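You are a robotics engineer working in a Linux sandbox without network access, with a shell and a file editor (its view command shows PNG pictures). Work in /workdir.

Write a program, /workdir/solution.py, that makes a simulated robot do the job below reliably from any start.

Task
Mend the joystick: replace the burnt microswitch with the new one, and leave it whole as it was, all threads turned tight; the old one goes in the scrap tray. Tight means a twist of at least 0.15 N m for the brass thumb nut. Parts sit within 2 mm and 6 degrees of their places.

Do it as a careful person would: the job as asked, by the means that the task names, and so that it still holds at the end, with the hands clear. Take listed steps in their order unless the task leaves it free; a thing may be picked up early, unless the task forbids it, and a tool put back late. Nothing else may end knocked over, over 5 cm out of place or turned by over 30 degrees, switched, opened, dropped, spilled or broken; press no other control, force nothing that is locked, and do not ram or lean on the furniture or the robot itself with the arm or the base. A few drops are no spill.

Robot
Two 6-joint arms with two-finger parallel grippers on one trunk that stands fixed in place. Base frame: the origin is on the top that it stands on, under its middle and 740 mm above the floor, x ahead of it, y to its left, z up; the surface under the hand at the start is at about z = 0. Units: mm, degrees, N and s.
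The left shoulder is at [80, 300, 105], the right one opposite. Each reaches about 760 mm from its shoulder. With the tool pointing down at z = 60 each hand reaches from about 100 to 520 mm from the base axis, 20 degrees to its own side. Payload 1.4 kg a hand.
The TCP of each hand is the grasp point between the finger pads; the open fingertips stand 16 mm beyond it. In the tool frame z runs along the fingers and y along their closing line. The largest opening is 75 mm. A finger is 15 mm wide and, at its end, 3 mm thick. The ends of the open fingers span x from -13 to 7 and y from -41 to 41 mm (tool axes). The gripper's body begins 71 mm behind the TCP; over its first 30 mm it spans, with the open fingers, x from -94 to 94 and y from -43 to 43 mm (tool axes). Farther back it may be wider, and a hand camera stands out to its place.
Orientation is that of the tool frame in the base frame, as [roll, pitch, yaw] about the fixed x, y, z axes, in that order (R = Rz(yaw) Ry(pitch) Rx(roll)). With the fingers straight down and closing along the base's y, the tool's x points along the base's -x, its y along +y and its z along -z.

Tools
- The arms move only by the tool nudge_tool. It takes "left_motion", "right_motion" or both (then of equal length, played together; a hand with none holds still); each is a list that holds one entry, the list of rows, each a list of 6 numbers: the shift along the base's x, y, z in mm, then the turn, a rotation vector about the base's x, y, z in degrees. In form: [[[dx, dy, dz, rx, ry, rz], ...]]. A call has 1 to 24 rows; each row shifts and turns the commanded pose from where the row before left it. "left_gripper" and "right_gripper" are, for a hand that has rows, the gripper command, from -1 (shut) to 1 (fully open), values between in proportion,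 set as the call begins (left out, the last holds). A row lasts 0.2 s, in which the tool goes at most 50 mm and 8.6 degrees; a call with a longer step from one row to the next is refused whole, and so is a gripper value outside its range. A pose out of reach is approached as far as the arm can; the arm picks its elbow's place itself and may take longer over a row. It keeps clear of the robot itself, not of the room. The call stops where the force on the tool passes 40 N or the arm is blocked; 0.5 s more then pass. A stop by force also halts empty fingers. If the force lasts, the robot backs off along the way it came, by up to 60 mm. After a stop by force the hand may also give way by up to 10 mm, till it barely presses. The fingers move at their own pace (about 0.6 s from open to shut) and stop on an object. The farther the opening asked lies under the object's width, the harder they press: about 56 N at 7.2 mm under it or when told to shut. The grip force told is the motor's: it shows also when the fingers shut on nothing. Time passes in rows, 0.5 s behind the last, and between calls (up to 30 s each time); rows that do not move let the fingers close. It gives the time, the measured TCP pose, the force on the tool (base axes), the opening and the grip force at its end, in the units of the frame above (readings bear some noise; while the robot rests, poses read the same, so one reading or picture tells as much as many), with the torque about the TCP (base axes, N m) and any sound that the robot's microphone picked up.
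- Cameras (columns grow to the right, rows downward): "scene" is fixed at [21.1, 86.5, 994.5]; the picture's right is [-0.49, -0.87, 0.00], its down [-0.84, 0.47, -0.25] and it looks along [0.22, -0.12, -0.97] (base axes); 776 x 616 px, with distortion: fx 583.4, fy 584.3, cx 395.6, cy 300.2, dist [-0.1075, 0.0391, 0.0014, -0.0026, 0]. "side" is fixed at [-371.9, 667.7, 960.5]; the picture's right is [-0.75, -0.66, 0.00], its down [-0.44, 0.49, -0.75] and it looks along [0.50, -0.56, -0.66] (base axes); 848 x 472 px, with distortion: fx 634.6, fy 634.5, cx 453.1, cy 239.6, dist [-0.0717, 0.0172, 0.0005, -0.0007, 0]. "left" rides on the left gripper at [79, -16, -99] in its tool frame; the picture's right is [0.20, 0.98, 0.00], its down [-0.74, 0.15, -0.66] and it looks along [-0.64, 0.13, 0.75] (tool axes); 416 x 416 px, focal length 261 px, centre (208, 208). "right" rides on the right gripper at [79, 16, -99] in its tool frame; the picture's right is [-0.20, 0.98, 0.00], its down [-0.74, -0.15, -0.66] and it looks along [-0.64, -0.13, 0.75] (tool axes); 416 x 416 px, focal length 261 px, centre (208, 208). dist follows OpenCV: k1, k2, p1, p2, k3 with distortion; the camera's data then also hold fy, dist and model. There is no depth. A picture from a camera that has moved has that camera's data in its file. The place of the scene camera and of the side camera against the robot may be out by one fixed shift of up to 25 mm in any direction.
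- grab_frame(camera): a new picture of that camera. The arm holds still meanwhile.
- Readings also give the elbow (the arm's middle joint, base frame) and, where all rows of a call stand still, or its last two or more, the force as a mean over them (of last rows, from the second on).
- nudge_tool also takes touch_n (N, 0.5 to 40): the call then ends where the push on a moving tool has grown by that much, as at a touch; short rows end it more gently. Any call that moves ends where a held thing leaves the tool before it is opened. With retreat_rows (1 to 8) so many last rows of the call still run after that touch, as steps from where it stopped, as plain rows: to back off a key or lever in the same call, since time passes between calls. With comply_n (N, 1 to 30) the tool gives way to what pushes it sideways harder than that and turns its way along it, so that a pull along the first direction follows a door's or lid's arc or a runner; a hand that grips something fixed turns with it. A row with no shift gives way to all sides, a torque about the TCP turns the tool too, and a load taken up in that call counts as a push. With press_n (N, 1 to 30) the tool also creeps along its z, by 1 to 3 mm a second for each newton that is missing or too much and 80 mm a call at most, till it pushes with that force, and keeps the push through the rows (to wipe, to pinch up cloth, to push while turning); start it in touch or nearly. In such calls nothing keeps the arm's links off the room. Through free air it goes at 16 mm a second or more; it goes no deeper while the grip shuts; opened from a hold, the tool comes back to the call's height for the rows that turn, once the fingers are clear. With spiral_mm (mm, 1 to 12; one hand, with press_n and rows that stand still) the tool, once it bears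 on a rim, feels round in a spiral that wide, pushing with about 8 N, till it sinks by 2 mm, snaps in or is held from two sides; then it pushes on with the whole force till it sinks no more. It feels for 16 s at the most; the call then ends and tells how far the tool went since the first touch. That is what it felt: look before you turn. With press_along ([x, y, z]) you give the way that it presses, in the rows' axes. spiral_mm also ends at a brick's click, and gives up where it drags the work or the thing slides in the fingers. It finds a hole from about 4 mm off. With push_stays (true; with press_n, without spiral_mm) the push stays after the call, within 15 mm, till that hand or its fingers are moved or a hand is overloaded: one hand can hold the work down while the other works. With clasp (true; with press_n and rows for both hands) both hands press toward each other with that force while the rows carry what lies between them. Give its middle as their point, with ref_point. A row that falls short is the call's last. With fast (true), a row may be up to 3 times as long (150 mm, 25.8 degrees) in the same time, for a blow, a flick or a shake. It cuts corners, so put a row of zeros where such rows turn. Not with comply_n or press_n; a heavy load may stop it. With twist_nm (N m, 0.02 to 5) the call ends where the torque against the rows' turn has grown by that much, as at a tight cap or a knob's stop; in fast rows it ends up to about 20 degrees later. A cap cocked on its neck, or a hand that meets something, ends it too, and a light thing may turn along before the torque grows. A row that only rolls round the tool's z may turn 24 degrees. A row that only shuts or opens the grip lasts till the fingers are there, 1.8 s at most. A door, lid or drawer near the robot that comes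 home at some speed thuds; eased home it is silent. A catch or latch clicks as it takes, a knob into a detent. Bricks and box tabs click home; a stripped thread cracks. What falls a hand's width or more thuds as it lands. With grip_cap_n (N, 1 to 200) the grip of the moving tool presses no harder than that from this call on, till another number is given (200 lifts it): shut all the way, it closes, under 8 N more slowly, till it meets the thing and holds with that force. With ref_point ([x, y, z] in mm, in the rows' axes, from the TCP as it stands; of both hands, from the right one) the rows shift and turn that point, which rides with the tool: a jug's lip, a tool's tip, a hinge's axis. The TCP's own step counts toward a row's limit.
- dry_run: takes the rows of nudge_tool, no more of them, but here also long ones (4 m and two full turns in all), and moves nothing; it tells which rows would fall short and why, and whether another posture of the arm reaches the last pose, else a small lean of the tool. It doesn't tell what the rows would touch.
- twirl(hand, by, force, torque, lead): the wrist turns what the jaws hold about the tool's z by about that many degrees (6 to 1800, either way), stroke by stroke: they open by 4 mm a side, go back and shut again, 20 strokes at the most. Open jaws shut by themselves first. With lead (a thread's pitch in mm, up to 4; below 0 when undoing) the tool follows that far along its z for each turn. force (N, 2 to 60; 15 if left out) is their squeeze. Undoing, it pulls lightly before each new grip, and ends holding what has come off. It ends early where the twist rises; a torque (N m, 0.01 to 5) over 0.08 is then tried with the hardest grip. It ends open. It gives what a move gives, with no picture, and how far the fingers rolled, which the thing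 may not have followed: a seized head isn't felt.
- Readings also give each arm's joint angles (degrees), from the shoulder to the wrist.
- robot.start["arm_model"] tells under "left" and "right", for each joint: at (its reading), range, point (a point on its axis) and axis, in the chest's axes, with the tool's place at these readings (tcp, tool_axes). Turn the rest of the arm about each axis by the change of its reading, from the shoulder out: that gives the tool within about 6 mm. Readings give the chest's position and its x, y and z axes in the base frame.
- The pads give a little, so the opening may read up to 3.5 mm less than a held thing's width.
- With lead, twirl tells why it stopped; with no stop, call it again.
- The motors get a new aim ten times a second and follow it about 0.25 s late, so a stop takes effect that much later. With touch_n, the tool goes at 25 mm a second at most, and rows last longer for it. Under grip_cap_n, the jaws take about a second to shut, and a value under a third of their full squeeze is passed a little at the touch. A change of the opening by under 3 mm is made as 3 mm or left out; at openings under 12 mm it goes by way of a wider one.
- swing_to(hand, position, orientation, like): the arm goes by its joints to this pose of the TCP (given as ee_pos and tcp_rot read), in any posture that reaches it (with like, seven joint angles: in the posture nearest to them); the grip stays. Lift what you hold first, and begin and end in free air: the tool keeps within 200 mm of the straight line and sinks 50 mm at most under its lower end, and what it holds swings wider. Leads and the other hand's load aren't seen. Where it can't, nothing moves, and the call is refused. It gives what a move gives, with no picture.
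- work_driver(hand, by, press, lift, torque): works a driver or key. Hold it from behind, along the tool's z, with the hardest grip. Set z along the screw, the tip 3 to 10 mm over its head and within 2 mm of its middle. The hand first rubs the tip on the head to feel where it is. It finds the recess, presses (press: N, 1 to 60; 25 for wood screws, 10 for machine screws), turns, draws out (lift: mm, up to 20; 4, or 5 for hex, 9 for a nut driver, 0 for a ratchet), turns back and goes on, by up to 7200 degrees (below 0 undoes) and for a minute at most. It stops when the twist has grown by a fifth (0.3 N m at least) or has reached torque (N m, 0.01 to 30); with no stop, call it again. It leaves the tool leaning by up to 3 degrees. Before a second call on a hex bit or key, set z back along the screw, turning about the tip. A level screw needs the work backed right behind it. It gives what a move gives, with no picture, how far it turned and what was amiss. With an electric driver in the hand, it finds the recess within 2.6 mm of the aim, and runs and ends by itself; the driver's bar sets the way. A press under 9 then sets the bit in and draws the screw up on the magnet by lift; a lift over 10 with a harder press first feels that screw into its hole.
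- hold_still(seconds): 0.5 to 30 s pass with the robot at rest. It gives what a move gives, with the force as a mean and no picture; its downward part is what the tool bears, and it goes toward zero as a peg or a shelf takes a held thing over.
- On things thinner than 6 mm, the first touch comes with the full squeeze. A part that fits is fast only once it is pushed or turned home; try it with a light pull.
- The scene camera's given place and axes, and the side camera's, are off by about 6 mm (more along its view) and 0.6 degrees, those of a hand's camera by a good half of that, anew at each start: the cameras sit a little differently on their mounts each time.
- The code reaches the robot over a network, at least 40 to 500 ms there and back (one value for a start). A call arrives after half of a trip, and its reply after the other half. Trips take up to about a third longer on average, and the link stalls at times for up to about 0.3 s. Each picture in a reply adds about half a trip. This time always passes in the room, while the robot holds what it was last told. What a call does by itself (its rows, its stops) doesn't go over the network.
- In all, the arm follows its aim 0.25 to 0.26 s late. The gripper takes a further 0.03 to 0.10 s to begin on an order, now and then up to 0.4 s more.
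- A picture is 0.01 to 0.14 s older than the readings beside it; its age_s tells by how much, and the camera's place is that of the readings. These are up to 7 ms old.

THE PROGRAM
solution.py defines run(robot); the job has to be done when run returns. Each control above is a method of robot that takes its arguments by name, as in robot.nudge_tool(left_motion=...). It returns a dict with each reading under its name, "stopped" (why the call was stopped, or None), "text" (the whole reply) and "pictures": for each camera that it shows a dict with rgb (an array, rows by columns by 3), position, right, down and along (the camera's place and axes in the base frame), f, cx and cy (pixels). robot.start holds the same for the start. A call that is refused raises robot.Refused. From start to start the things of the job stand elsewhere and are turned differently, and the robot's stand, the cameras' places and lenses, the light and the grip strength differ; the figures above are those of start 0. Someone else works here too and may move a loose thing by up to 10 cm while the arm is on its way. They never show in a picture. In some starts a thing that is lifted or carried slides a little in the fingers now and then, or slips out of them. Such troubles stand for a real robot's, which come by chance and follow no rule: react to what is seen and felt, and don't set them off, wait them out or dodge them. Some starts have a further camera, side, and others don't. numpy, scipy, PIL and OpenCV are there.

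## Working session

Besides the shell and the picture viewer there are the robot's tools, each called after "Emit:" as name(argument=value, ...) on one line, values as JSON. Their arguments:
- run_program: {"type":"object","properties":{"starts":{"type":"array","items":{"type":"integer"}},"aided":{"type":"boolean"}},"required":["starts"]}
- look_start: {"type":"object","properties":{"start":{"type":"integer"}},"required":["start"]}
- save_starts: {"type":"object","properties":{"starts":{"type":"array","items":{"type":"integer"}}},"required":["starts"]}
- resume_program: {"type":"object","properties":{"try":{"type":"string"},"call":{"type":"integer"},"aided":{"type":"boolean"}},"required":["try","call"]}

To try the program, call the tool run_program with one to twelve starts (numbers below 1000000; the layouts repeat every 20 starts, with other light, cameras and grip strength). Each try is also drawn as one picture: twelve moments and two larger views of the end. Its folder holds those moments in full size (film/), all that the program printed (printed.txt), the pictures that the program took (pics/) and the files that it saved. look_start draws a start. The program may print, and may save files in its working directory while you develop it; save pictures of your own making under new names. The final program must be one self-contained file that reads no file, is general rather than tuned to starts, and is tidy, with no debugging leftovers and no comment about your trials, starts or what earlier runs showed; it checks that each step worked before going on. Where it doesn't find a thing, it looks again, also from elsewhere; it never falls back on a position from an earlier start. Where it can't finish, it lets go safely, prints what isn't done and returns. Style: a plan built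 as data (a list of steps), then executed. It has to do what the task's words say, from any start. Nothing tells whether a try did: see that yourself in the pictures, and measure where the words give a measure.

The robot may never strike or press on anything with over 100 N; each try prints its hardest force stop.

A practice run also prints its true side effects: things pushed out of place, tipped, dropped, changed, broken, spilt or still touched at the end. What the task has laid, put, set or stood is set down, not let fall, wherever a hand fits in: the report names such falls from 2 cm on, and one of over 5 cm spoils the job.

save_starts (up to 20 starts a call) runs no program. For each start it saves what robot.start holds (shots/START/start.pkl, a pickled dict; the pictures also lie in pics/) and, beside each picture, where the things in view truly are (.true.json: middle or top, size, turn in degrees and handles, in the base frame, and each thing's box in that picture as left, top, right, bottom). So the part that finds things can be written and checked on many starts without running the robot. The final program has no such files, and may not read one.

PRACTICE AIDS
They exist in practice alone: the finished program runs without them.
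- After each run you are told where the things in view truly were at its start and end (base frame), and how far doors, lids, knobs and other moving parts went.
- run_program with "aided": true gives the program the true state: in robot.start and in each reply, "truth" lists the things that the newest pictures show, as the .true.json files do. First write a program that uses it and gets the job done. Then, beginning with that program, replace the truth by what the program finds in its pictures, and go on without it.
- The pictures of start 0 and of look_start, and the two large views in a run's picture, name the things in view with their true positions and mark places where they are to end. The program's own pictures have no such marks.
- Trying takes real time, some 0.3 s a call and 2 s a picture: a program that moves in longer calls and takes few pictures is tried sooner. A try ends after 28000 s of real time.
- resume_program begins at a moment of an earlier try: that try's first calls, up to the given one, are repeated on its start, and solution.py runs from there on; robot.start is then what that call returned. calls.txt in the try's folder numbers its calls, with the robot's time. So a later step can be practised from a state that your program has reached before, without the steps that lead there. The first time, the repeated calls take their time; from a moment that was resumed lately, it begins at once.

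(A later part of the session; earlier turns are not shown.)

```bash
cd /workdir; cat dev/a_geom.py dev/b_shape.py dev/c_vision.py
```

```text
import numpy as np
import cv2
from scipy.ndimage import gaussian_filter1d
from scipy.spatial.transform import Rotation

HANDS = ("left", "right")


# ---------------------------------------------------------------- poses (4 x 4; mm, degrees)

def pose(p=(0, 0, 0), turn=(0, 0, 0)):
    T = np.eye(4)
    T[:3, :3] = cv2.Rodrigues(np.radians(np.asarray(turn, float)))[0]
    T[:3, 3] = p
    return T


def flat(x, y, z=0.0, yaw=0.0):
    return pose((x, y, z), (0, 0, yaw))


def inv(T):
    U = np.eye(4)
    U[:3, :3] = T[:3, :3].T
    U[:3, 3] = -T[:3, :3].T @ T[:3, 3]
    return U


def apply(T, points):
    return np.asarray(points, float) @ T[:3, :3].T + T[:3, 3]


def gap(A, B):
    """Shift and turn, in the outer frame's axes, that take pose B to pose A."""
    turn = Rotation.from_matrix(A[:3, :3] @ B[:3, :3].T).as_rotvec(degrees=True)
    return np.r_[A[:3, 3] - B[:3, 3], turn]


def moved(T, step):
    """The pose after a shift and a turn about its own origin, in the outer frame's axes."""
    step = np.r_[step, np.zeros(6 - len(step))]
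    U = pose(turn=step[3:]) @ T
    U[:3, 3] = T[:3, 3] + step[:3]
    return U


def yaw_of(T):
    return np.degrees(np.arctan2(T[1, 0], T[0, 0]))


def tilt_of(T):
    return np.degrees(np.arccos(np.clip(T[2, 2], -1, 1)))


def wrap(angle, period=360.0):
    return (angle + period / 2) % period - period / 2


def unit(v):
    return v / (np.linalg.norm(v, axis=-1, keepdims=True) + 1e-12)


norm = np.linalg.norm

# ---------------------------------------------------------------- shapes

# Surface colours: hue, hue tolerance, least and most saturation, least and most brightness.
COLOURS = {
    "any": (0, 1e4, -1, 2, -1, 9),
    "grey": (0, 1e4, -1, 0.35, 0.06, 9),
    "white": (0, 1e4, -1, 0.30, 0.30, 9),
    "black": (0, 1e4, -1, 2, -1, 0.35),
    "red": (3, 12, 0.25, 2, 0.05, 9),
    "yellow": (50, 12, 0.30, 2, 0.10, 9),
    "brass": (44, 18, 0.15, 2, 0.10, 9),
    "green": (145, 28, 0.25, 2, 0.03, 9),
    "blue": (205, 15, 0.22, 2, 0.10, 9),
    "orange": (24, 10, 0.50, 2, 0.15, 9),
    "brown": (15, 22, 0.25, 2, -1, 0.50),
}
COLOUR = {name: k for k, name in enumerate(COLOURS)}
COLOUR_TABLE = np.array(list(COLOURS.values()), float)
SHARP, SMOOTH, MARK = range(3)
PLANES = 18
UP = np.array([0.0, 0.0, 1.0])


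def rectangle(sx, sy, r=0.0, at=(0, 0), n=3):
    """Outline of a rectangle with rounded corners, anticlockwise."""
    points = []
    for k, (i, j) in enumerate(((1, 1), (-1, 1), (-1, -1), (1, -1))):
        for a in np.radians(90 * k + np.linspace(0, 90, n + 1 if r else 1)):
            points.append((i * (sx / 2 - r) + r * np.cos(a), j * (sy / 2 - r) + r * np.sin(a)))
    return np.array(points) + at


def circle(r, at=(0, 0), n=16):
    a = np.arange(n) * 2 * np.pi / n
    return r * 2 / (1 + np.cos(np.pi / n) * 0.5 + np.cos(np.pi / n) ** 0.5 * 0.5) * np.c_[np.cos(a), np.sin(a)] + at


class Shape:
    """A rigid thing as convex solids, which hide things, and short pieces of edge."""

    def __init__(self, piece=6.0):
        self.piece = piece
        self.edge_rows, self.solid_rows = [], []
        self.corners = []

    def edge(self, a, b, n1, n2, kind=SHARP, inside="any"):
        a, b = np.asarray(a, float), np.asarray(b, float)
        n = max(1, int(norm(b - a) / self.piece + 0.513))
        for k in range(n):
            self.edge_rows.append(np.r_[a + (b - a) * (k + 0.5) / n, (b - a) / (2 * n), n1, n2, kind, COLOUR[inside]])

    def solid(self, planes, colour, corners):
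        spare = np.tile([0, 0, 1, 1e6], (PLANES - len(planes), 1))
        self.solid_rows.append((np.vstack([planes, spare]), COLOUR[colour]))
        self.corners.append(np.asarray(corners, float))

    def prism(self, outline, z0, z1, colour, top=True, foot=True, sides=True):
        after = np.roll(outline, -1, axis=0)
        along = unit(after - outline)
        out = np.c_[along[:, 1], -along[:, 0], np.zeros(len(along))]
        for k, (a, b) in enumerate(zip(outline, after)):
            if top:
                self.edge((*a, z1), (*b, z1), out[k], UP)
            if foot:
                self.edge((*a, z0), (*b, z0), out[k], -UP)
            if sides:
                self.edge((*a, z0), (*a, z1), out[k], out[k - 1], SHARP if out[k] @ out[k - 1] < 0.5 else SMOOTH)
        walls = np.c_[out, np.sum(out[:, :2] * outline, axis=1)]
        corners = [(*p, z) for p in outline for z in (z0, z1)]
        self.solid(np.vstack([[0, 0, 1, z1], [0, 0, -1, -z0], walls]), colour, corners)
        return self

    def loft(self, rings, colour):
        """A body through rings of four corners each, anticlockwise, from the lowest to the highest."""
        for k, (low, high) in enumerate(zip(rings, rings[1:])):
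            out = unit(np.cross(np.roll(low, -1, axis=0) - low, high - low))
            for i in range(4):
                self.edge(low[i], high[i], out[i], out[i - 1])
                if k == len(rings) - 2:
                    self.edge(high[i], high[(i + 1) % 4], out[i], UP)
            ends = [[0, 0, 1, high[0, 2]], [0, 0, -1, -low[0, 2]]]
            self.solid(np.vstack([ends, np.c_[out, np.sum(out * low, axis=1)]]), colour, np.vstack([low, high]))
        return self

    def mark(self, outline, z, inside="any", facing=UP):
        """The rim of a hole or a label on a level face."""
        for a, b in zip(outline, np.roll(outline, -1, axis=0)):
            self.edge((*a, z), (*b, z), facing, unit(np.r_[a[1] - b[1], b[0] - a[0], 0]), MARK, inside)
        return self

    def done(self):
        rows = np.array(self.edge_rows).reshape(-1, 14)
        self.mid, self.half, self.n1, self.n2 = (rows[:, k:k + 3] for k in (0, 3, 6, 9))
        self.kind, self.inside = rows[:, 12].astype(int), rows[:, 13].astype(int)
        self.planes = np.array([planes for planes, _ in self.solid_rows])
        self.colours = np.array([colour for _, colour in self.solid_rows])
        centres = np.array([(c.min(0) + c.max(0)) / 2 for c in self.corners])
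        self.balls = np.c_[centres, [norm(c - m, axis=1).max() for c, m in zip(self.corners, centres)]]
        return self

    def hit(self, origin, rays):
        """Depth, colour and face number of what each ray meets first."""
        depth, colour = np.full(len(rays), np.inf), np.zeros(len(rays), int)
        face = np.full(len(rays), -1)
        to_ball = self.balls[:, :3] - origin
        near = np.sum(to_ball ** 2, axis=1) - (unit(rays) @ to_ball.T) ** 2 <= self.balls[:, 3] ** 2
        for k in np.flatnonzero(near.any(axis=0)):
            i = np.flatnonzero(near[:, k])
            speed = rays[i] @ self.planes[k, :, :3].T
            speed[np.abs(speed) < 1e-12] = 1e-12
            t = (self.planes[k, :, 3] - self.planes[k, :, :3] @ origin) / speed
            entries = np.where(speed < 0, t, -np.inf)
            enter, leave = entries.max(axis=1), np.where(speed > 0, t, np.inf).min(axis=1)
            first = (enter < leave) & (enter > 0) & (enter < depth[i])
            depth[i[first]], colour[i[first]] = enter[first], self.colours[k]
            face[i[first]] = k * PLANES + entries.argmax(axis=1)[first]
        return depth, colour, face


# ---------------------------------------------------------------- fitting shapes to pictures

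def likeness(rgb, colour):
    """How well colours (1 is white) pass for the surface colours with these numbers, from 0 to 1."""
    rgb = np.maximum(rgb, 0).astype(np.float32)
    hsv = cv2.cvtColor(rgb.reshape(-1, 1, 3), cv2.COLOR_RGB2HSV).reshape(rgb.shape)
    hue, spread, s0, s1, v0, v1 = np.moveaxis(COLOUR_TABLE[colour], -1, 0)
    value = hsv[..., 2]
    saturation = hsv[..., 1] * value / (value + 0.02)
    off = (np.maximum(np.abs(wrap(hsv[..., 0] - hue)) - spread, 0) / 8) ** 2
    off = off + (np.maximum(np.maximum(s0 - saturation, saturation - s1), 0) / 0.08) ** 2
    off = off + (np.maximum(np.maximum(v0 - value, value - v1), 0) / (0.03 + 0.2 * value)) ** 2
    return np.exp(-0.5 * off)


class Picture:
    """A hand camera's picture. Shapes are given to it with their poses in the camera's frame."""

    def __init__(self, data, gain=1.0):
        self.rgb = np.ascontiguousarray(data["rgb"] / 255.0 * gain, np.float32)
        self.f = data["f"]
        self.centre = np.array([data["cx"], data["cy"]]) - 0.5
        self.size = np.array(self.rgb.shape[1::-1])
        self.read_pose = np.eye(4)
        axes = np.array([data["right"], data["down"], data["along"]]).T
        self.read_pose[:3, :3] = Rotation.from_matrix(axes).as_matrix()
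        self.read_pose[:3, 3] = data["position"]

    def project(self, points):
        return points[..., :2] / np.maximum(points[..., 2:], 1.0) * self.f + self.centre

    def rays(self, pixels):
        return np.concatenate([(pixels - self.centre) / self.f, np.ones((*pixels.shape[:-1], 1))], axis=-1)

    def within(self, pixels, margin=2):
        return np.all((pixels >= margin) & (pixels <= self.size - 1 - margin), axis=-1)

    def sample(self, pixels):
        grid = pixels.reshape(len(pixels), -1, 2).astype(np.float32)
        colours = cv2.remap(self.rgb, grid[..., 0], grid[..., 1], cv2.INTER_LINEAR, borderMode=cv2.BORDER_REPLICATE)
        return colours.reshape(*pixels.shape[:-1], 3)

    def trace(self, pixels, bodies):
        """Depth, colour, face and body number of what the pixels should show."""
        rays = self.rays(pixels)
        depth = np.full(len(rays), np.inf)
        colour, face, body = np.zeros(len(rays), int), np.full(len(rays), -1), np.full(len(rays), -1)
        for k, (shape, T) in enumerate(bodies):
            d, c, f = shape.hit(inv(T)[:3, 3], rays @ T[:3, :3])
            nearer = d < depth
            depth[nearer], colour[nearer], face[nearer], body[nearer] = d[nearer], c[nearer], f[nearer], k
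        return depth, colour, face, body


class Outline:
    """The pieces of edge of some bodies that a picture should show, and the edges found near them."""

    def __init__(self, picture, bodies, others, reach, veils=()):
        mid, half, n1, n2 = (np.vstack([getattr(s, name) @ T[:3, :3].T for s, T in bodies])
                             for name in ("mid", "half", "n1", "n2"))
        mid += np.vstack([np.tile(T[:3, 3], (len(s.mid), 1)) for s, T in bodies])
        kind, inside = (np.concatenate([getattr(s, name) for s, _ in bodies]) for name in ("kind", "inside"))
        f1, f2 = -np.sum(n1 * unit(mid), axis=1), -np.sum(n2 * unit(mid), axis=1)
        facing = np.select([kind == SHARP, kind == SMOOTH], [np.maximum(f1, f2) > 0, f1 * f2 < 0], f1 > 0.1)
        at = picture.project(mid)
        span = picture.project(mid + half) - at
        keep = np.flatnonzero(facing & (mid[:, 2] > 15) & picture.within(at, 4) & (norm(span, axis=1) > 0.4))
        across = unit(span[keep]) @ [[0, 1], [-1, 0]]
        probes = np.vstack([at[keep], at[keep] - 1.5 * across, at[keep] + 1.5 * across])
        depth, colour, face, body = (a.reshape(3, -1) for a in picture.trace(probes, [*bodies, *others]))
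        z = mid[keep, 2]
        marked = kind[keep] == MARK
        seen = depth[0] > z - 1.0
        seen &= marked | (face[1] != face[2]) | (body[1] != body[2])
        seen &= np.all((body[1:] < len(bodies)) | (depth[1:] > z - 8), axis=0)
        for shift in ((0, 0), (4, 0), (-4, 0), (0, 4)) if veils else ():
            seen &= picture.trace(at[keep] + shift, veils)[0] > z
        inward = np.sum((picture.project(mid[keep] + n2[keep]) - at[keep]) * across, axis=1) > 0
        colour[1] = np.where(marked & ~inward, inside[keep], colour[1])
        colour[2] = np.where(marked & inward, inside[keep], colour[2])
        self.index = keep = keep[seen]
        self.points, self.at, self.span, self.across = mid[keep], at[keep], span[keep], across[seen]
        self.colours = colour[1:, seen]
        crease = (self.colours[0] == self.colours[1]) & (self.colours[0] != COLOUR["any"])
        self.weight = np.minimum(norm(self.span, axis=1) / 3.0, 1.0) * np.where(crease, 0.35, 1.0)
        self.picture = picture
        if len(keep):
            self.find_edges(reach)

    def find_edges(self, reach, most=6):
        steps = np.arange(-reach - 3, reach + 3.01, 0.5)
        count = np.arange(len(self.at))[:, None]
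        line = self.at[:, None] + steps[:, None] * self.across[:, None]
        band = line[:, :, None] + np.linspace(-0.8, 0.8, 5)[:, None] * self.span[:, None, None]
        profile = self.picture.sample(band).mean(axis=2)
        slope = norm(gaussian_filter1d(profile, 1.4, axis=1, order=1), axis=2) * 2
        slope *= self.picture.within(line, 1)
        before, after = profile[:, :-8], profile[:, 8:]
        left, middle, right = slope[:, 3:-5], slope[:, 4:-4], slope[:, 5:-3]
        strength = (middle / (0.012 + 0.07 * np.maximum(before.max(axis=2), after.max(axis=2)))) ** 3
        worth = strength / (1 + strength) * ((middle > left) & (middle >= right))
        worth *= 0.1 + 0.9 * likeness(before, self.colours[0][:, None])
        worth *= 0.1 + 0.9 * likeness(after, self.colours[1][:, None])
        place = steps[4:-4] + 0.25 * (left - right) / np.minimum(left - 2 * middle + right, -1e-9)
        best = np.argsort(-worth, axis=1)[:, :most + reach // 4]
        self.worth = worth[count, best]
        self.place = np.where(self.worth > 0, place[count, best], 0.0)

    def rates(self, frame):
        """Pixels that each piece goes across itself for a shift or turn of the bodies in that frame's axes."""
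        x, y, z = self.points.T
        u, v = self.across.T
        by_shift = self.picture.f * np.c_[u / z, v / z, -(u * x + v * y) / z ** 2]
        by_turn = np.radians(np.cross(self.points - frame[:3, 3], by_shift))
        return np.c_[by_shift @ frame[:3, :3], by_turn @ frame[:3, :3]]

    def match(self, offsets, blur):
        """Score of the pieces at these offsets, with the edge that each is drawn to and how firmly."""
        near = self.worth * np.exp(-0.5 * ((self.place - offsets[..., None]) / blur) ** 2)
        total = near.sum(axis=-1)
        aim = (near * self.place).sum(axis=-1) / (total + 1e-12)
        score = np.log1p(np.minimum(total, 1.0) / 0.08) @ self.weight
        return score, aim, self.weight * total / (total + 0.08)


class Fit:
    """Where a frame lies in the camera's frame, how sure that is, and how much of the outline was found."""

    def __init__(self, T, sureness=np.zeros((6, 6)), share=0.0, amount=0.0, outline=None):
        self.T, self.sureness, self.share, self.amount, self.outline = T, sureness, share, amount, outline


def fit(picture, parts, guess, doubt, others=(), veils=(), evidence=0.35):
    """Fit parts (shapes with poses in a frame) to a picture.

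    guess is the frame's pose in the camera's frame; doubt is the covariance of its shift and turn in its own axes.
    """
    spread = np.linalg.cholesky(doubt + 1e-8 * np.eye(6))
    state, outline = np.zeros(6), None
    random = np.random.default_rng(0)
    for stage in range(4):
        T = guess @ pose(*np.split(spread @ state, 2))
        bodies = [(shape, T @ place) for shape, place in parts]
        outline = Outline(picture, bodies, others, 3, veils)
        if len(outline.at) < 6:
            return Fit(guess)
        rates = outline.rates(T) @ spread
        sway = np.sqrt(np.mean(np.sum(rates ** 2, axis=1)))
        starts, blurs = state[None], (0.9, 0.7, 0.6, 0.6)
        if stage == 0 or (stage == 1 and sway > 4):
            scale = 1.0 if stage == 0 else 2.5 / sway
            outline.find_edges(int(np.clip(3.5 * sway * scale + 2, 4, 48)))
            starts, blur = seek(outline, rates, state, scale, sway * scale, random, evidence)
            blurs = np.geomspace(blur, 0.8, 8)
        for blur in blurs:
            _, aim, grip = outline.match((starts - state) @ rates.T, blur)
            pull = rates.T * grip[:, None] * evidence / blur ** 2
            starts = np.linalg.solve(pull @ rates + np.eye(6), pull @ (aim + rates @ state)[..., None])[..., 0]
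        score, _, grip = outline.match((starts - state) @ rates.T, blurs[-1])
        best = np.argmax(evidence * score - 0.5 * np.sum(starts ** 2, axis=1))
        state, grip = starts[best], grip[best]
    rates = outline.rates(T)
    sureness = rates.T * grip @ rates * evidence / 0.6 ** 2
    return Fit(guess @ pose(*np.split(spread @ state, 2)), sureness, grip.sum() / outline.weight.sum(), grip.sum(), outline)


def seek(outline, rates, state, scale, sway, random, evidence):
    """The most promising of many trial states."""
    blur = float(np.clip(sway / 4, 1.0, 3.0))
    steps = np.arange(-52, 52.01, 0.5)
    near = outline.worth[:, None] * np.exp(-0.5 * ((outline.place[:, None] - steps[:, None]) / blur) ** 2)
    table = np.log1p(np.minimum(near.sum(axis=2), 1.0) / 0.08) * outline.weight[:, None]
    trials = state + scale * random.normal(size=(int(np.clip(400 * sway, 200, 4000)), 6)) * 1.2
    trials[0] = state
    cells = np.clip(np.rint(((trials - state) @ rates.T + 52) * 2).astype(int), 0, len(steps) - 1)
    score = evidence * table[np.arange(len(table)), cells].sum(axis=1) - 0.5 * np.sum(trials ** 2, axis=1)
    return trials[np.r_[0, np.argsort(-score)[:24]]], blur
```

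```bash
cd /workdir; cat dev/d_parts.py dev/e_arm.py dev/x_base.py; cat solution.py; cat tools/ld.py tools/geo1.py
```

```text
# ---------------------------------------------------------------- the hand and the joystick's parts

FINGER = ((-60, -70, 5.9, 3.8, 28), (-48, -62.2, 5.9, 3.1, 22.3), (-25, -41.2, 5.9, 1.74, 12.6),
          (-12.1, -28.9, 5.75, 0.69, 7.4), (14.35, -5.9, 5.7, 0.0, 2.75))   # z, x from, x to, y from, y to
TIP = 14.35


def finger_shape(side):
    rings = []
    for z, x0, x1, inner, outer in FINGER:
        y0, y1 = sorted((side * inner, side * outer))
        rings.append(np.array([(x1, y1, z), (x0, y1, z), (x0, y0, z), (x1, y0, z)]))
    return Shape(4).loft(rings, "black").done()


FINGERS = {side: finger_shape(side) for side in (1, -1)}
PALM = Shape().prism(rectangle(100, 150, at=(-28, 0)), -100, -60, "black").done()


def fingers_at(width):
    return [(shape, flat(0, side * width / 2)) for side, shape in FINGERS.items()]


def nominal_mount(hand):
    side = 1 if hand == "left" else -1
    axes = np.array([[side * 0.203, 0.979, 0], [-0.738, side * 0.153, -0.657], [-0.644, side * 0.133, 0.754]])
    T = pose((79.15, -16.4 * side, -99.3))
    T[:3, :3] = Rotation.from_matrix(axes.T).as_matrix()
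    return T


# ---------------------------------------------------------------- arm kinematics

JOINTS = [0, 1, 3, 4, 5, 6]


class Chain:
    def __init__(self, start, hand):
        model = start["arm_model"][hand]
        self.at = np.array(model["at"])[JOINTS]
        self.range = np.array(model["range"])[JOINTS]
        self.points = np.array(model["point"])[JOINTS] + start["chest position"]
        self.axes = unit(np.array(model["axis"])[JOINTS])
        self.tool = pose(np.array(model["tcp"]) + start["chest position"])
        self.tool[:3, :3] = Rotation.from_matrix(np.array(model["tool_axes"]).T).as_matrix()

    def frames(self, q):
        """The tool's pose, and a point on each joint's axis with that axis."""
        R, p = np.eye(3), np.zeros(3)
        points, axes = np.empty((6, 3)), np.empty((6, 3))
        for k in range(6):
            points[k], axes[k] = R @ self.points[k] + p, R @ self.axes[k]
            R = R @ cv2.Rodrigues(self.axes[k] * np.radians(q[k] - self.at[k]))[0]
            p = points[k] - R @ self.points[k]
        T = np.eye(4)
        T[:3, :3], T[:3, 3] = R, p
        return T @ self.tool, points, axes

    def forward(self, q):
        return self.frames(q)[0]

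    def jacobian(self, q):
        T, points, axes = self.frames(q)
        return T, np.vstack([np.radians(np.cross(axes, T[:3, 3] - points).T), axes.T])

    def inverse(self, T, q):
        """Joint angles for a pose, from q on; None if it is out of reach."""
        q = np.array(q, float)
        for _ in range(30):
            now, J = self.jacobian(q)
            miss = gap(T, now)
            if np.abs(miss).max() < 2e-3:
                return q
            step = np.linalg.solve(J.T @ J + 1e-4 * np.eye(6), J.T @ miss)
            q += step * min(1.0, 25 / np.abs(step).max())
        return None


import numpy as np, pickle, os, time, sys
sys.path.insert(0,'/workdir/tools')
from kin0 import Arm
from scipy.spatial.transform import Rotation as Rot
np.set_printoptions(precision=2,suppress=True,linewidth=200)
K=[0,1,3,4,5,6]
def pose(r,h):
    T=np.eye(4); T[:3,3]=r[h+'_ee_pos']; T[:3,:3]=Rot.from_euler('xyz',r[h+'_tcp_rot'],degrees=True).as_matrix(); return T
def TT(p,yaw,pitch=0,h=None,out=0):
    T=np.eye(4); T[:3,3]=p
    R=Rot.from_euler('z',yaw,degrees=True).as_matrix()@Rot.from_euler('y',-pitch,degrees=True).as_matrix()@np.diag([-1.,1,-1])
    if out:
        d=np.array(p[:2],float)-[60,300 if h=='left' else -300]; d/=np.linalg.norm(d)
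        R=Rot.from_rotvec(np.array([d[1],-d[0],0])*out,degrees=True).as_matrix()@R
    T[:3,:3]=R; return T
def diff(A,B): return np.r_[A[:3,3]-B[:3,3],Rot.from_matrix(A[:3,:3]@B[:3,:3].T).as_rotvec(degrees=True)]
class X:
    def __init__(s,robot):
        s.robot=robot; s.r=robot.start; s.log=[]
        s.arm={h:Arm(robot.start,h) for h in ('left','right')}
        s.cmd={h:pose(s.r,h) for h in ('left','right')}
    def q(s,h): return s.arm[h].ik(pose(s.r,h),np.array(s.r[h+'_joint angles'])[K])
    def go(s,h,T,g=None,joint=True,step=30,rest=0,**kw):
        a=s.arm[h]; q0=a.ik(s.cmd[h],s.q(h)); q1=a.ik(T,q0)
        if (q1<a.rng[:,0]+1).any() or (q1>a.rng[:,1]-1).any() or np.abs(diff(a.fk(q1),T)).max()>.1:
            print('UNREACHABLE',h,T[:3,3],q1); return None
        d=diff(T,s.cmd[h]); n=int(min(24-rest,max(np.ceil(np.linalg.norm(d[:3])/step),np.ceil(np.linalg.norm(d[3:])/7),1)))
        P=[s.cmd[h]]+[a.fk(q0+(q1-q0)*(k+1)/n) for k in range(n-1)]+[T]
        rows=[diff(P[k+1],P[k]).tolist() for k in range(n)] if joint else [(d/n).tolist()]*n
        rows+=[[0]*6]*rest
        kw[h+'_motion']=[rows]
        if g is not None: kw[h+'_gripper']=g
        t=time.time(); s.r=r=s.robot.nudge_tool(**kw); s.cmd[h]=T
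        r['cmd']=T; r['h']=h; s.log.append(r)
        print('go',h,T[:3,3],'err',diff(pose(r,h),T),'dq',s.q(h)-q1,'F',r[h+'_contact_force'],r[h+'_ft_torque'],r['stopped'],s.extra(r),r['time_s'],round(time.time()-t,1))
        return r
    def extra(s,r):
        return [l for l in r['text'].split('\n') if not any(l.startswith(k) for k in ['left_','right_','time','chest','taken','left joints','right joints'])]
    def look(s,c):
        r=s.robot.grab_frame(camera=c); r['state']=s.r; s.log.append(r); return r
    def save(s): pickle.dump(s.log,open('log.pkl','wb'))
import numpy as np, pickle, os, time, sys
sys.path.insert(0,'/workdir/tools')
from kin0 import Arm
from scipy.spatial.transform import Rotation as Rot
np.set_printoptions(precision=2,suppress=True,linewidth=200)
K=[0,1,3,4,5,6]
def pose(r,h):
    T=np.eye(4); T[:3,3]=r[h+'_ee_pos']; T[:3,:3]=Rot.from_euler('xyz',r[h+'_tcp_rot'],degrees=True).as_matrix(); return T
def TT(p,yaw,pitch=0,h=None,out=0):
    T=np.eye(4); T[:3,3]=p
    R=Rot.from_euler('z',yaw,degrees=True).as_matrix()@Rot.from_euler('y',-pitch,degrees=True).as_matrix()@np.diag([-1.,1,-1])
    if out:
        d=np.array(p[:2],float)-[60,300 if h=='left' else -300]; d/=np.linalg.norm(d)
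        R=Rot.from_rotvec(np.array([d[1],-d[0],0])*out,degrees=True).as_matrix()@R
    T[:3,:3]=R; return T
def diff(A,B): return np.r_[A[:3,3]-B[:3,3],Rot.from_matrix(A[:3,:3]@B[:3,:3].T).as_rotvec(degrees=True)]
class X:
    def __init__(s,robot):
        s.robot=robot; s.r=robot.start; s.log=[]
        s.arm={h:Arm(robot.start,h) for h in ('left','right')}
        s.cmd={h:pose(s.r,h) for h in ('left','right')}
    def q(s,h): return s.arm[h].ik(pose(s.r,h),np.array(s.r[h+'_joint angles'])[K])
    def go(s,h,T,g=None,joint=True,step=30,rest=0,**kw):
        a=s.arm[h]; q0=a.ik(s.cmd[h],s.q(h)); q1=a.ik(T,q0)
        if (q1<a.rng[:,0]+1).any() or (q1>a.rng[:,1]-1).any() or np.abs(diff(a.fk(q1),T)).max()>.1:
            print('UNREACHABLE',h,T[:3,3],q1); return None
        d=diff(T,s.cmd[h]); n=int(min(24-rest,max(np.ceil(np.linalg.norm(d[:3])/step),np.ceil(np.linalg.norm(d[3:])/7),1)))
        P=[s.cmd[h]]+[a.fk(q0+(q1-q0)*(k+1)/n) for k in range(n-1)]+[T]
        rows=[diff(P[k+1],P[k]).tolist() for k in range(n)] if joint else [(d/n).tolist()]*n
        rows+=[[0]*6]*rest
        kw[h+'_motion']=[rows]
        if g is not None: kw[h+'_gripper']=g
        t=time.time(); s.r=r=s.robot.nudge_tool(**kw); s.cmd[h]=T
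        r['cmd']=T; r['h']=h; s.log.append(r)
        if 0: print('go',h,T[:3,3],'err',diff(pose(r,h),T),'dq',s.q(h)-q1,'F',r[h+'_contact_force'],r[h+'_ft_torque'],r['stopped'],s.extra(r),r['time_s'],round(time.time()-t,1))
        return r
    def extra(s,r):
        return [l for l in r['text'].split('\n') if not any(l.startswith(k) for k in ['left_','right_','time','chest','taken','left joints','right joints'])]
    def look(s,c):
        r=s.robot.grab_frame(camera=c); r['state']=s.r; s.log.append(r); return r
    def save(s): pickle.dump(s.log,open('log.pkl','wb'))
def run(robot):
    x=X(robot)
    import json
    tr=robot.start.get('truth') or json.load(open('/workdir/shots/0/pics/000_scene.true.json'))['things']
    c=np.array([t['centre'] for t in tr if t['name']=='dust guard'][0]); x.log.append({'c':c,'start':robot.start})
    rng=np.random.default_rng(1)
    for h,sg in (('left',1),('right',-1)):
        home=x.cmd[h].copy()
        for g in (0.5,-0.35,-1,1):
            x.go(h,home,g,rest=4); x.look(h)
        a=x.arm[h]
        x.go(h,TT([330,sg*270,200],-sg*20,0,h,20)); up=x.cmd[h].copy()
        n=0
        for k in range(3000):
            p=c+[rng.uniform(-70,60),rng.uniform(-90,90),0]; p[2]=rng.uniform(165,215)
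            T=TT(p,-sg*rng.uniform(-40,150),rng.uniform(-5,25),h,rng.uniform(0,20))
            u=T[:3,:3].T@(c-[0,0,20]-p)-[79,-sg*16,-99]; z=u@[-.644,sg*.133,.754]; uu=u@[sg*.203,.979,0]/z*261; vv=u@[-.738,sg*.153,-.657]/z*261
            if abs(uu)>50 or not -150<vv<-30: continue
            q0=a.ik(x.cmd[h],x.q(h)); q1=a.ik(T,q0)
            if (q1<a.rng[:,0]+3).any() or (q1>a.rng[:,1]-3).any() or np.abs(diff(a.fk(q1),T)).max()>.1 or np.abs(q1-q0).max()>90: continue
            P=[a.fk(q0+(q1-q0)*t) for t in np.linspace(0,1,10)]
            if min((F@[0,s*41,16,1])[2] for F in P for s in (1,-1))<147: continue
            x.go(h,T,rest=1); x.look(h); n+=1
            if n%4==0:
                for d in ([3,3,3],[-6,-6,0]):
                    T=T.copy(); T[:3,3]+=d; x.go(h,T,rest=1); x.look(h)
            if n==12: break
        q0=a.ik(x.cmd[h],x.q(h)); x.go(h,up)
    x.save()
import glob,sys,pickle,json
_src=''.join(open(f).read() for f in sorted(glob.glob('/workdir/dev/[a-w]_*.py')))
exec(compile(_src,'/tmp/allsrc.py','exec')); open('/tmp/allsrc.py','w').write(_src)
np.set_printoptions(precision=2,suppress=True,linewidth=220)
def draw(pic,outs,sc=3,box=None,gam=.7,label=''):
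    im=(255*np.clip(pic.rgb[...,::-1],0,1)**gam).astype(np.uint8)
    if box is None: box=(0,0,*pic.size)
    x,y,w,h=map(int,box); x=int(np.clip(x,0,pic.size[0]-w)); y=int(np.clip(y,0,pic.size[1]-h))
    im=cv2.resize(im[y:y+h,x:x+w],None,fx=sc,fy=sc,interpolation=cv2.INTER_CUBIC)
    for k,o in enumerate(outs):
        if o is None or not len(o.at): continue
        g=o.match(np.zeros(len(o.at)),.6)[2]/o.weight
        for a,s,gg in zip(o.at,o.span,g):
            p=((a-.6*s-(x,y)+.5)*sc-.5)*16; q=((a+.6*s-(x,y)+.5)*sc-.5)*16
            cv2.line(im,tuple(p.astype(int)),tuple(q.astype(int)),[(0,255,0),(255,255,0),(255,255,255)][k%3] if gg>.5 else (255,0,255),1,cv2.LINE_AA,4)
    cv2.putText(im,label,(4,14),0,.5,(0,255,255),1)
    return im
def mont(ims,cols,out='/workdir/out/m.png'):
    H=max(i.shape[0] for i in ims);W=max(i.shape[1] for i in ims); rows=-(-len(ims)//cols)
    c=np.zeros((rows*H,cols*W,3),np.uint8)
    for k,i in enumerate(ims): c[k//cols*H:k//cols*H+i.shape[0],k%cols*W:k%cols*W+i.shape[1]]=i
    cv2.imwrite(out,c)
import sys,time; sys.path.insert(0,'/workdir/tools')
from ld import *
D=dict(bz=18,wx=66,wy0=58,wy1=64,mz0=76,mz1=78,mx=70,my=134,hx=70,hy=110,hz=88,hr=2,pr=5,px=56,py=106,gz=122,gt=3,yz=114,yt=4,lz=105,lt=2,fx=40,nr=12,nz0=125,nz1=135,sx=32,sw=3,sp=9,scx=22,scy=61,scr=4,scz=80,bx=100,by=150,ny=45)
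def build(D):
    d=type('d',(),D)
    s=Shape()
    s.prism(rectangle(d.bx,d.by),10,d.bz,'grey')
    for k in (1,-1):
        s.prism(rectangle(d.wx,d.wy1-d.wy0,at=(0,k*(d.wy0+d.wy1)/2)),d.bz,d.mz0,'grey',top=False)
        s.prism(circle(d.nr,(0,k*d.ny)),d.nz0,d.nz1,'brass',foot=False)
        for j in (1,-1): s.prism(circle(d.scr,(j*d.scx,k*d.scy),8),d.mz1,d.scz,'grey',foot=False)
    s.prism(rectangle(d.mx,d.my),d.mz0,d.mz1,'grey',top=False,sides=False)
    s.prism(rectangle(d.hx,d.hy,d.hr,n=2),d.mz1,d.hz,'white')
    for z,t,c in ((d.gz,d.gt,'red'),(d.yz,d.yt,'yellow'),(d.lz,d.lt,'green')):
        s.prism(rectangle(d.px,d.py,d.pr),z-t,z,c)
        for k in (1,-1): s.prism(rectangle(d.fx,14,at=(0,k*(d.py/2-7))),z-t-5,z-t,c,top=False)
    for k in range(-2,3): s.mark(rectangle(d.sx,d.sw,at=(0,k*d.sp)),d.gz)
    return s.done()
board=Shape().prism(rectangle(260,600,at=(72,0)),0,10,'blue').done()
if __name__=='__main__':
    L=[r for r in pickle.load(open('/workdir/runs/004_start0/log.pkl','rb')) if 'state' in r]
    J=flat(248,-10); S=build(D); ims=[]; res=[]
    for r in L:
        h=list(r['pictures'])[0]
        if h not in HANDS: continue
        pic=Picture(r['pictures'][h]); F=J@pose((0,0,110))
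        t=time.time()
        f=fit(pic,[(S,pose((0,0,-110)))],inv(pic.read_pose)@F,np.diag([8,8,8,2,2,2.])**2,[(board,inv(pic.read_pose)@J)])
        C=F@inv(f.T); print(h,gap(C,pic.read_pose),round(f.share,2),round(f.amount),round(time.time()-t,2))
        res.append((h,r,C))
        if f.outline: ims.append(draw(pic,[f.outline],1.6,(60,0,300,280)))
    mont(ims,5); pickle.dump(res,open('/workdir/out/geo1.pkl','wb'))
```

```bash
cd /workdir; cat tools/kerr.py tools/kerr2.py tools/fing.py tools/mock.py tools/ba.py tools/mont.py tools/crop.py; cat shots/0/pics/000_scene.true.json | head -c 5000
```

```text
import sys,time; sys.path.insert(0,'/workdir/tools')
from ld import *
import geo1
D=dict(geo1.D); D.update(bz=18,wx=60,wy0=60,wy1=65,mz0=75,mz1=76.6,mx=65,my=135,hx=70.4,hy=106.4,hz=86.8,hr=2,pr=4.5,gz=121.6,yz=113.6,lz=104.6,nz1=134.1,nz0=124.6,sx=30,sw=3.8,sp=10,scx=20,scy=62,scz=78)
S=geo1.build(D); M=pickle.load(open('/workdir/out/fing.pkl','rb'))[1]
def rp(r,h):
    T=np.eye(4); T[:3,3]=r[h+'_ee_pos']; T[:3,:3]=Rotation.from_euler('xyz',r[h+'_tcp_rot'],degrees=True).as_matrix(); return T
out={}
for s in (1,2,7,10):
    L=pickle.load(open(f'/workdir/runs/005_start{s}/log.pkl','rb')); c=L[0]['c']; J=flat(c[0],c[1]); F=J@pose((0,0,110))
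    for h in HANDS:
        ch=Chain(L[0]['start'],h); rows=[]
        for r in [r for r in L if 'state' in r and h in r['pictures']][4:]:
            pic=Picture(r['pictures'][h]); st=r['state']; Tr=pic.read_pose@inv(nominal_mount(h))
            veil=[(a,inv(M[s,h])@p) for a,p in fingers_at(75)]
            f=fit(pic,[(S,pose((0,0,-110)))],inv(pic.read_pose)@F,np.diag([10,10,10,2.5,2.5,2.5])**2,[(geo1.board,inv(pic.read_pose)@J)],veil)
            f=fit(pic,[(S,pose((0,0,-110)))],f.T,np.diag([2,2,2,1,1,1])**2,[(geo1.board,f.T@pose((0,0,-110)))],veil)
            Tt=F@inv(f.T)@inv(M[s,h]); q=ch.inverse(rp(st,h),np.array(st[h+'_joint angles'])[JOINTS]); qt=ch.inverse(Tt,q); qc=ch.inverse(st['cmd'],q)
            rows.append(dict(q=q,qt=qt,qc=qc,Tt=Tt,Tr=rp(st,h),share=f.share,S=f.sureness,F=F,m=inv(rp(st,h))@pic.read_pose))
            if s in (2,): print(s,h,q.round(),'dq',qt-q,'cmd-q',qc-q,'err',gap(Tt,rp(st,h)),round(f.share,2))
        out[s,h]=(ch,rows); d=np.array([r['qt']-r['q'] for r in rows]); print(s,h,'mean',d.mean(0),'sd',d.std(0),'minshare',min(r['share'] for r in rows))
pickle.dump({k:v[1] for k,v in out.items()},open('/workdir/out/kerr.pkl','wb'))
import sys,time; sys.path.insert(0,'/workdir/tools')
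from ld import *
data=pickle.load(open('/workdir/out/kerr.pkl','rb'))
def tw(T,p):  # world shift/turn about p -> gap at T
    B=np.eye(6); d=T[:3,3]-p; B[:3,3:]=np.radians(np.array([[0,d[2],-d[1]],[-d[2],0,d[0]],[d[1],-d[0],0]])); return B
def feats(ch,r,prev,use):
    q=r['q']; T,pts,ax=ch.frames(q); _,J=ch.jacobian(q); cols=[];sig=[];names=[]
    def add(n,c,s):
        if n in use: cols.append(c); sig.extend(np.broadcast_to(s,c.shape[1])); names.extend([n]*c.shape[1])
    add('off',J,1.5)
    add('base',tw(T,pts[0]),[2,2,1,.5,.5,1])
    R=T[:3,:3]; add('tool',np.block([[R,0*R],[0*R,R]]),[1,1,1,.4,.4,.4])
    # gravity torque (unit masses)
    masses=[(1,(pts[1]+pts[2])/2,1.2),(2,(pts[2]+pts[3])/2,1.0),(3,pts[4],.4),(4,pts[5],.4),(5,apply(T,[-30,0,-100]),.7)]
    tau=np.array([sum(m*np.cross(c-pts[j],[0,0,-9.81e-3])@ax[j] for k,c,m in masses if k>=j) for j in range(6)])
    add('flex',J*tau,[0,.1,.1,.5,.5,.5]); add('slack',J*np.tanh(tau/.05),.3)
    add('play',J*np.clip((r['qc']-q)/.3,-1,1),.2)
    add('dir',J*r['dir'],.2)
    add('gain',J*(q-[45,0,90,75,90,0])/57,.5)
    add('sin',np.c_[J*np.sin(np.radians(q)),J*np.cos(np.radians(q))],.5)
    add('len',np.array([np.r_[unit(pts[2]-pts[1]),0,0,0],np.r_[unit(pts[3]-pts[2]),0,0,0]]).T,1)
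    return np.hstack(cols),np.array(sig,float),names,tau
for use in (['off'],['off','tool'],['off','base'],['off','base','tool'],['off','base','tool','flex'],['off','base','tool','slack'],['off','base','tool','dir'],['off','base','tool','play'],['off','base','tool','gain'],['off','base','tool','sin'],['off','base','tool','len'],['off','base','tool','flex','dir','sin','slack']):
    E=[];TH=[]
    for (s,h),rows in data.items():
        ch=Chain(pickle.load(open(f'/workdir/shots/{s}/start.pkl','rb')),h); X=[];Y=[];W=[]
        d=np.zeros(6)
        for k,r in enumerate(rows):
            d=np.clip(d+(r['q']-rows[k-1]['q'])/.2,-1,1) if k else d; r['dir']=d
            x,sig,names,tau=feats(ch,r,None,use); X.append(x*sig); Y.append(gap(r['Tt'],r['Tr']))
            B=tw(r['Tt'],r['F'][:3,3]); _,J=ch.jacobian(r['q'])
            W.append(np.linalg.inv(B@np.linalg.inv(r['S'])@B.T*2+J@J.T*.05**2+np.diag([.15,.15,.15,.05,.05,.05])**2))
        H=sum(x.T@w@x for x,w in zip(X,W))+np.eye(len(sig)); g=sum(x.T@w@y for x,w,y in zip(X,W,Y))
        TH.append(np.linalg.solve(H,g)*sig)
        for k,(x,w,y) in enumerate(zip(X,W,Y)):
            ks=[j for j in range(len(X)) if np.abs(rows[j]['q']-rows[k]['q']).max()<6]
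            th=np.linalg.solve(H-sum(X[j].T@W[j]@X[j] for j in ks),g-sum(X[j].T@W[j]@Y[j] for j in ks)); E.append(y-x@th)
    E=np.array(E); print(use,'rms',np.sqrt((E**2).mean(0)),'max',np.abs(E).max(0))
    if use==['off','base','tool']: print(np.array(TH))
TH=np.array(TH)
for n in use: k=[i for i,a in enumerate(names) if a==n]; print(n,TH[:,k].mean(0),TH[:,k].std(0))
print(tau)
print(np.array([gap(r['m'],nominal_mount(h)) for (s,h),rows in data.items() for r in rows[:2]])[:8])
import sys,time; sys.path.insert(0,'/workdir/tools')
from ba import *
import functools
def mount(h):
    sg=1 if h=='left' else -1
    M=np.eye(4); M[:3,:3]=Rotation.from_matrix(np.array([[sg*.203,.979,0],[-.738,sg*.153,-.657],[-.644,sg*.133,.754]]).T).as_matrix(); M[:3,3]=[79.15,-16.4*sg,-99.3]; return M
D={}
for k,r in enumerate([(-48,-60,9,2.6,19.5),(-25,-40,7.5,1.4,11.2),(-12,-28,6.8,.5,7.2),(14,-6,5.8,0,2.5)]):
    for n,v in zip('z a b i o'.split(),r): D[n+str(k)]=float(v)
@functools.lru_cache(200)
def _b(items):
    D=dict(items); out=[]
    for sg in (1,-1):
        rings=[]
        for k in range(4):
            z,a,b,i,o=(D[n+str(k)] for n in 'zabio'); y0,y1=sorted((sg*i,sg*o))
            rings.append(np.array([(b,y1,z),(a,y1,z),(a,y0,z),(b,y0,z)]))
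        out.append(Shape(4).loft(rings,'black').done())
    return out
def build(D,w):
    a,b=_b(tuple(D.items())); return [(a,flat(0,w/2)),(b,flat(0,-w/2))]
views=[]
for s in (1,2,7,10):
    L=pickle.load(open(f'/workdir/runs/005_start{s}/log.pkl','rb'))
    for h in HANDS:
        for r in [r for r in L if 'state' in r and h in r['pictures']][:4]:
            views.append(dict(pic=Picture(r['pictures'][h]),T=inv(mount(h)),key=round(max(0,r['state'][h+'_grip_width']),1),group=(s,h),sig=[2,2,2,.3,.3,.3],nocrease=1,h=h))
views=[v for v in views if v['key']>5]; n0=len(views)
for s in range(20):
    d=pickle.load(open(f'/workdir/shots/{s}/start.pkl','rb'))
    if s in (1,2,7,10): continue
    for h in HANDS: views.append(dict(pic=Picture(d['pictures'][h]),T=inv(mount(h)),key=75.,group=(s,h),sig=[2,2,2,.3,.3,.3],nocrease=1,h=h))
print([v['key'] for v in views[:8]])
free=[k for k in D if k not in ('z0','z1')]
for rnd in range(3):
    for v in views:
        v['T0']=inv(mount(v['h']))
    for g in {v['group'] for v in views}:
        vs=[v for v in views if v['group']==g]; v=vs[-1]
        f=fit(v['pic'],build(D,75.),v['T0'],np.diag([2.5,2.5,2.5,.25,.25,.25])**2)
        for v in vs: v['T']=f.T
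    m=np.mean([gap(inv(v['T']),mount(v['h']))[:3] for v in views[2:n0:3]+views[n0:]],0); print('mean',m)
    D=ba(build,D,free,views,blurs=(2,2,1.5,1.2,1,.8,.6,.6),prior=2)
E=np.array([gap(inv(v['T']),mount(v['h'])) for v in views[2:n0:3]+views[n0:]])
print(E[0::2].mean(0),E[1::2].mean(0),E.std(0),np.abs(E).max(0))
pickle.dump((D,{v['group']:inv(v['T']) for v in views}),open('/workdir/out/fing.pkl','wb'))
mont([draw(v['pic'],[v['o']],2.5,(80,140,260,170)) for v in views[0:3]+views[9:12]],3)
import pickle,sys,runpy,numpy as np,os
sys.path.insert(0,'/workdir/tools')
from kin0 import Arm
from scipy.spatial.transform import Rotation as Rot
K=[0,1,3,4,5,6]
class Mock:
    class Refused(Exception): pass
    def __init__(s,n):
        s.start=pickle.load(open(f'/workdir/shots/{n}/start.pkl','rb')); s.r=dict(s.start)
        s.arm={h:Arm(s.start,h) for h in('left','right')}
        s.q={h:s.arm[h].at.copy() for h in s.arm}; s.T={h:s.arm[h].T0.copy() for h in s.arm}
    def nudge_tool(s,**k):
        r=dict(s.r); r['pictures']={}
        for h in s.arm:
            if h+'_motion' in k:
                rows=k[h+'_motion'][0]; assert 1<=len(rows)<=24
                for w in rows:
                    w=np.array(w,float); assert np.linalg.norm(w[:3])<=50 and (np.linalg.norm(w[3:])<=8.6),w
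                    s.T[h][:3,3]+=w[:3]; s.T[h][:3,:3]=Rot.from_rotvec(w[3:],degrees=True).as_matrix()@s.T[h][:3,:3]
                    s.q[h]=s.arm[h].ik(s.T[h],s.q[h])
                r[h+'_ee_pos']=s.T[h][:3,3].round(1).tolist(); r[h+'_tcp_rot']=Rot.from_matrix(s.T[h][:3,:3]).as_euler('xyz',degrees=True).round(1).tolist()
                r[h+'_joint angles']=np.insert(s.q[h],2,0).round(1).tolist()
        s.r=r; return r
    def grab_frame(s,camera): return {'pictures':{camera:s.start['pictures'][camera]},'text':'taken','stopped':None}
    def __getattr__(s,n): return lambda **k: dict(s.r)
os.makedirs('/tmp/mock',exist_ok=True); os.chdir('/tmp/mock')
runpy.run_path('/workdir/solution.py')['run'](Mock(int(sys.argv[1]) if len(sys.argv)>1 else 0))
from ld import *
def ba(build,D,free,views,blurs=(2.5,2,1.5,1.2,1,.8,.7,.6,.6),prior=3.0,verbose=True):
    """views: dicts pic,T (frame in camera),key (passed to build -> [(shape,place)]), others(T)->bodies, veils, sig (6 sigmas), T0"""
    D=dict(D); D0=dict(D); n=len(free)
    for v in views: v.setdefault('T0',v['T'].copy())
    for blur in blurs:
        keys={v.get('key') for v in views}
        mids={};parts={}
        for k in keys:
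            parts[k]=build(D,k); m0=np.vstack([apply(p,s.mid) for s,p in parts[k]]); dm=[]
            for f in free:
                for e in (1e-3,-1e-3):
                    m=np.vstack([apply(p,s.mid) for s,p in build({**D,f:D[f]+e},k)])
                    if m.shape==m0.shape: break
                dm.append((m-m0)/e)
            mids[k]=np.array(dm)
        H=np.eye(n)/prior**2; g=np.array([D0[f]-D[f] for f in free])/prior**2; keep=[]
        G={}
        for iv,v in enumerate(views):
            T=v['T']; k=v.get('key')
            o=Outline(v['pic'],[(s,T@p) for s,p in parts[k]],v['others'](T) if 'others' in v else [],int(3*blur+1),v.get('veils',()))
            v['o']=o
            if len(o.at)<6: continue
            A=o.rates(T); B=np.einsum('nk,pnk->np',A[:,:3],mids[k][:,o.index])
            if v.get('nocrease'): o.weight=o.weight*(o.colours[0]!=o.colours[1])+1e-9
            _,aim,w=o.match(np.zeros(len(A)),blur); v['share']=w.sum()/o.weight.sum(); v['rms']=np.sqrt((w*aim**2).sum()/w.sum()); w=w/.36*.5
            P=np.diag(1/np.array(v.get('sig',[10,10,10,3,3,3.]))**2); e0=gap(inv(T)@v['T0'],np.eye(4))
            q=G.setdefault(v.get('group',iv),dict(Haa=P.copy(),Hab=0,ga=P@e0,views=[]))
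            q['Haa']+=A.T*w@A; q['Hab']=q['Hab']+A.T*w@B; q['ga']+=A.T@(w*aim); q['views'].append(v); H+=B.T*w@B; g+=B.T@(w*aim)
        for q in G.values():
            q['S']=S=np.linalg.solve(q['Haa'],np.c_[q['Hab'],q['ga']]); H-=q['Hab'].T@S[:,:-1]; g-=q['Hab'].T@S[:,-1]
        d=np.linalg.solve(H,g)*(1.5 if blur>1 else 1)
        for f,x in zip(free,d): D[f]+=x
        for q in G.values():
            a=q['S'][:,-1]-q['S'][:,:-1]@d
            for v in q['views']: v['T']=v['T']@pose(a[:3],a[3:])
    sd=np.sqrt(np.diag(np.linalg.inv(H)))
    if verbose:
        print(' '.join(f'{f}={D[f]:.2f}({s:.2f})' for f,s in zip(free,sd)))
        print('share',np.array([v.get('share',0) for v in views]),'rms',np.mean([v.get('rms',0) for v in views]))
    return D
import sys,glob,numpy as np,cv2
# mont.py out cols scale files...
out,cols,sc=sys.argv[1],int(sys.argv[2]),float(sys.argv[3])
ims=[]
for f in sys.argv[4:]:
    im=cv2.imread(f); im=cv2.resize(im,None,fx=sc,fy=sc,interpolation=cv2.INTER_CUBIC if sc>=1 else cv2.INTER_AREA)
    cv2.putText(im,f.split('/')[-1][:-4],(5,18),0,0.6,(255,0,255),2); ims.append(im)
H=max(i.shape[0] for i in ims);W=max(i.shape[1] for i in ims)
rows=-(-len(ims)//cols)
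c=np.zeros((rows*H,cols*W,3),np.uint8)
for k,i in enumerate(ims): c[k//cols*H:k//cols*H+i.shape[0],k%cols*W:k%cols*W+i.shape[1]]=i
cv2.imwrite(out,c)
import sys,cv2,numpy as np
# crop.py out cols scale  file:x:y:w:h ...
out,cols,sc=sys.argv[1],int(sys.argv[2]),float(sys.argv[3]); ims=[]
for a in sys.argv[4:]:
    f,x,y,w,h=a.split(':'); x,y,w,h=map(int,(x,y,w,h))
    im=cv2.imread(f)[y:y+h,x:x+w]; im=(255*(im/255.)**0.7).astype(np.uint8)
    im=cv2.resize(im,None,fx=sc,fy=sc,interpolation=cv2.INTER_CUBIC)
    for u in range((x//20+1)*20,x+w,20): cv2.putText(im,str(u),(int((u-x+.5)*sc)-10,10),0,.35,(255,0,255),1); cv2.line(im,(int((u-x+.5)*sc),12),(int((u-x+.5)*sc),18),(255,0,255))
    for v in range((y//20+1)*20,y+h,20): cv2.putText(im,str(v),(0,int((v-y+.5)*sc)+4),0,.35,(255,0,255),1); cv2.line(im,(22,int((v-y+.5)*sc)),(28,int((v-y+.5)*sc)),(255,0,255))
    ims.append(im)
H=max(i.shape[0] for i in ims);W=max(i.shape[1] for i in ims); rows=-(-len(ims)//cols)
c=np.zeros((rows*H,cols*W,3),np.uint8)
for k,i in enumerate(ims): c[k//cols*H:k//cols*H+i.shape[0],k%cols*W:k%cols*W+i.shape[1]]=i
cv2.imwrite(out,c)
{"time_s": 0.0, "things": [{"name": "microswitch", "centre": [195.0, 153.0, 15.0], "size": [28.0, 24.0, 10.0], "yaw": 58.0, "tilt": 0, "foot_top_z": [10.0, 20.0], "box": [308, 377, 326, 393]}, {"name": "link board", "centre": [248.0, -10.0, 101.0], "size": [106.0, 56.0, 7.0], "yaw": -90.0, "tilt": 0, "foot_top_z": [98.0, 105.0], "box": [349, 287, 424, 328]}, {"name": "gate plate", "centre": [248.0, -10.0, 109.0], "size": [106.0, 56.0, 9.0], "yaw": -90.0, "tilt": 0, "foot_top_z": [105.0, 114.0], "box": [349, 280, 424, 327]}, {"name": "dust guard", "centre": [248.0, -10.0, 118.0], "size": [106.0, 56.0, 8.0], "yaw": -90.0, "tilt": 0, "foot_top_z": [114.0, 122.0], "box": [347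, 264, 424, 327]}, {"name": "brass thumb nut", "centre": [248.0, 35.0, 128.0], "size": [24.0, 24.0, 13.0], "yaw": -90.0, "tilt": 0, "foot_top_z": [122.0, 135.0], "box": [352, 299, 368, 316]}, {"name": "brass thumb nut", "centre": [248.0, -55.0, 128.0], "size": [24.0, 24.0, 13.0], "yaw": -90.0, "tilt": 0, "foot_top_z": [121.0, 135.0], "box": [403, 271, 419, 288]}, {"name": "burnt microswitch", "centre": [222.0, -10.0, 93.0], "size": [28.0, 24.0, 10.0], "yaw": 90.0, "tilt": 0, "foot_top_z": [88.0, 98.0], "box": [387, 309, 404, 322]}, {"name": "scrap tray", "top": [240.0, -225.0, 14.0], "size": [80.0, 60.0], "yaw": -90.0}, {"name": "duster", "centre": [299.0, 435.0, 23.0], "corners": [[233.0, 476.0, 38.0], [312.0, 347.0, 24.0], [378.0, 398.0, 28.0], [287.0, 523.0, 25.0]], "top_z": 60.0, "own_corners": [[287.0, 523.0, 25.0], [280.0, 437.0, 5.0], [260.0, 379.0, 10.0], [378.0, 436.0, 6.0]], "lies_open": 0.19, "box": [92, 385, 144, 463]}, {"name": "scrap tray", "centre": [240.0, -225.0, 21.0], "size": [90.0, 70.0, 22.0], "yaw": -90.0, "tilt": 0, "foot_top_z": [10.0, 32.0], "box": [466, 226, 528, 283]}, {"name": "rag tub", "centre": [290.0, 435.0, 20.0], "size": [184.0, 184.0, 40.0], "yaw": -90.0, "tilt": 0, "foot_top_z": [0.0, 40.0], "box": [67, 345, 183, 496]}, {"name": "joystick leaflet", "centre": [581.0, -85.0, 133.0], "size": [420.0, 193.0, 265.0], "yaw": -87.0, "tilt": 0, "foot_top_z": [0.0, 265.0], "box": [170, -26, 457, 241]}, {"name": "fuses case", "centre": [667.0, 342.0, 32.0], "size": [154.0, 104.0, 64.0], "yaw": -92.0, "tilt": 0, "foot_top_z": [0.0, 64.0], "box": [48, 158, 157, 233]}, {"name": "joystick kit board", "centre": [320.0, -10.0, 5.0], "size": [600.0, 260.0, 10.0], "yaw": -90.0, "tilt": 0, "foot_top_z": [0.0, 10.0], "box": [183, 146, 550, 429]}, {"name":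 "arcade joystick", "centre": [248.0, -10.0, 70.0], "size": [150.0, 100.0, 119.0], "yaw": -90.0, "tilt": 0, "foot_top_z": [10.0, 129.0], "box": [335, 266, 440, 358]}, {"name": "springs case", "centre": [660.0, 510.0, 32.0], "size": [154.0, 104.0, 64.0], "yaw": -87.0, "tilt": 0, "foot_top_z": [0.0, 64.0], "box": [-12, 204, 59, 302]}]}
```

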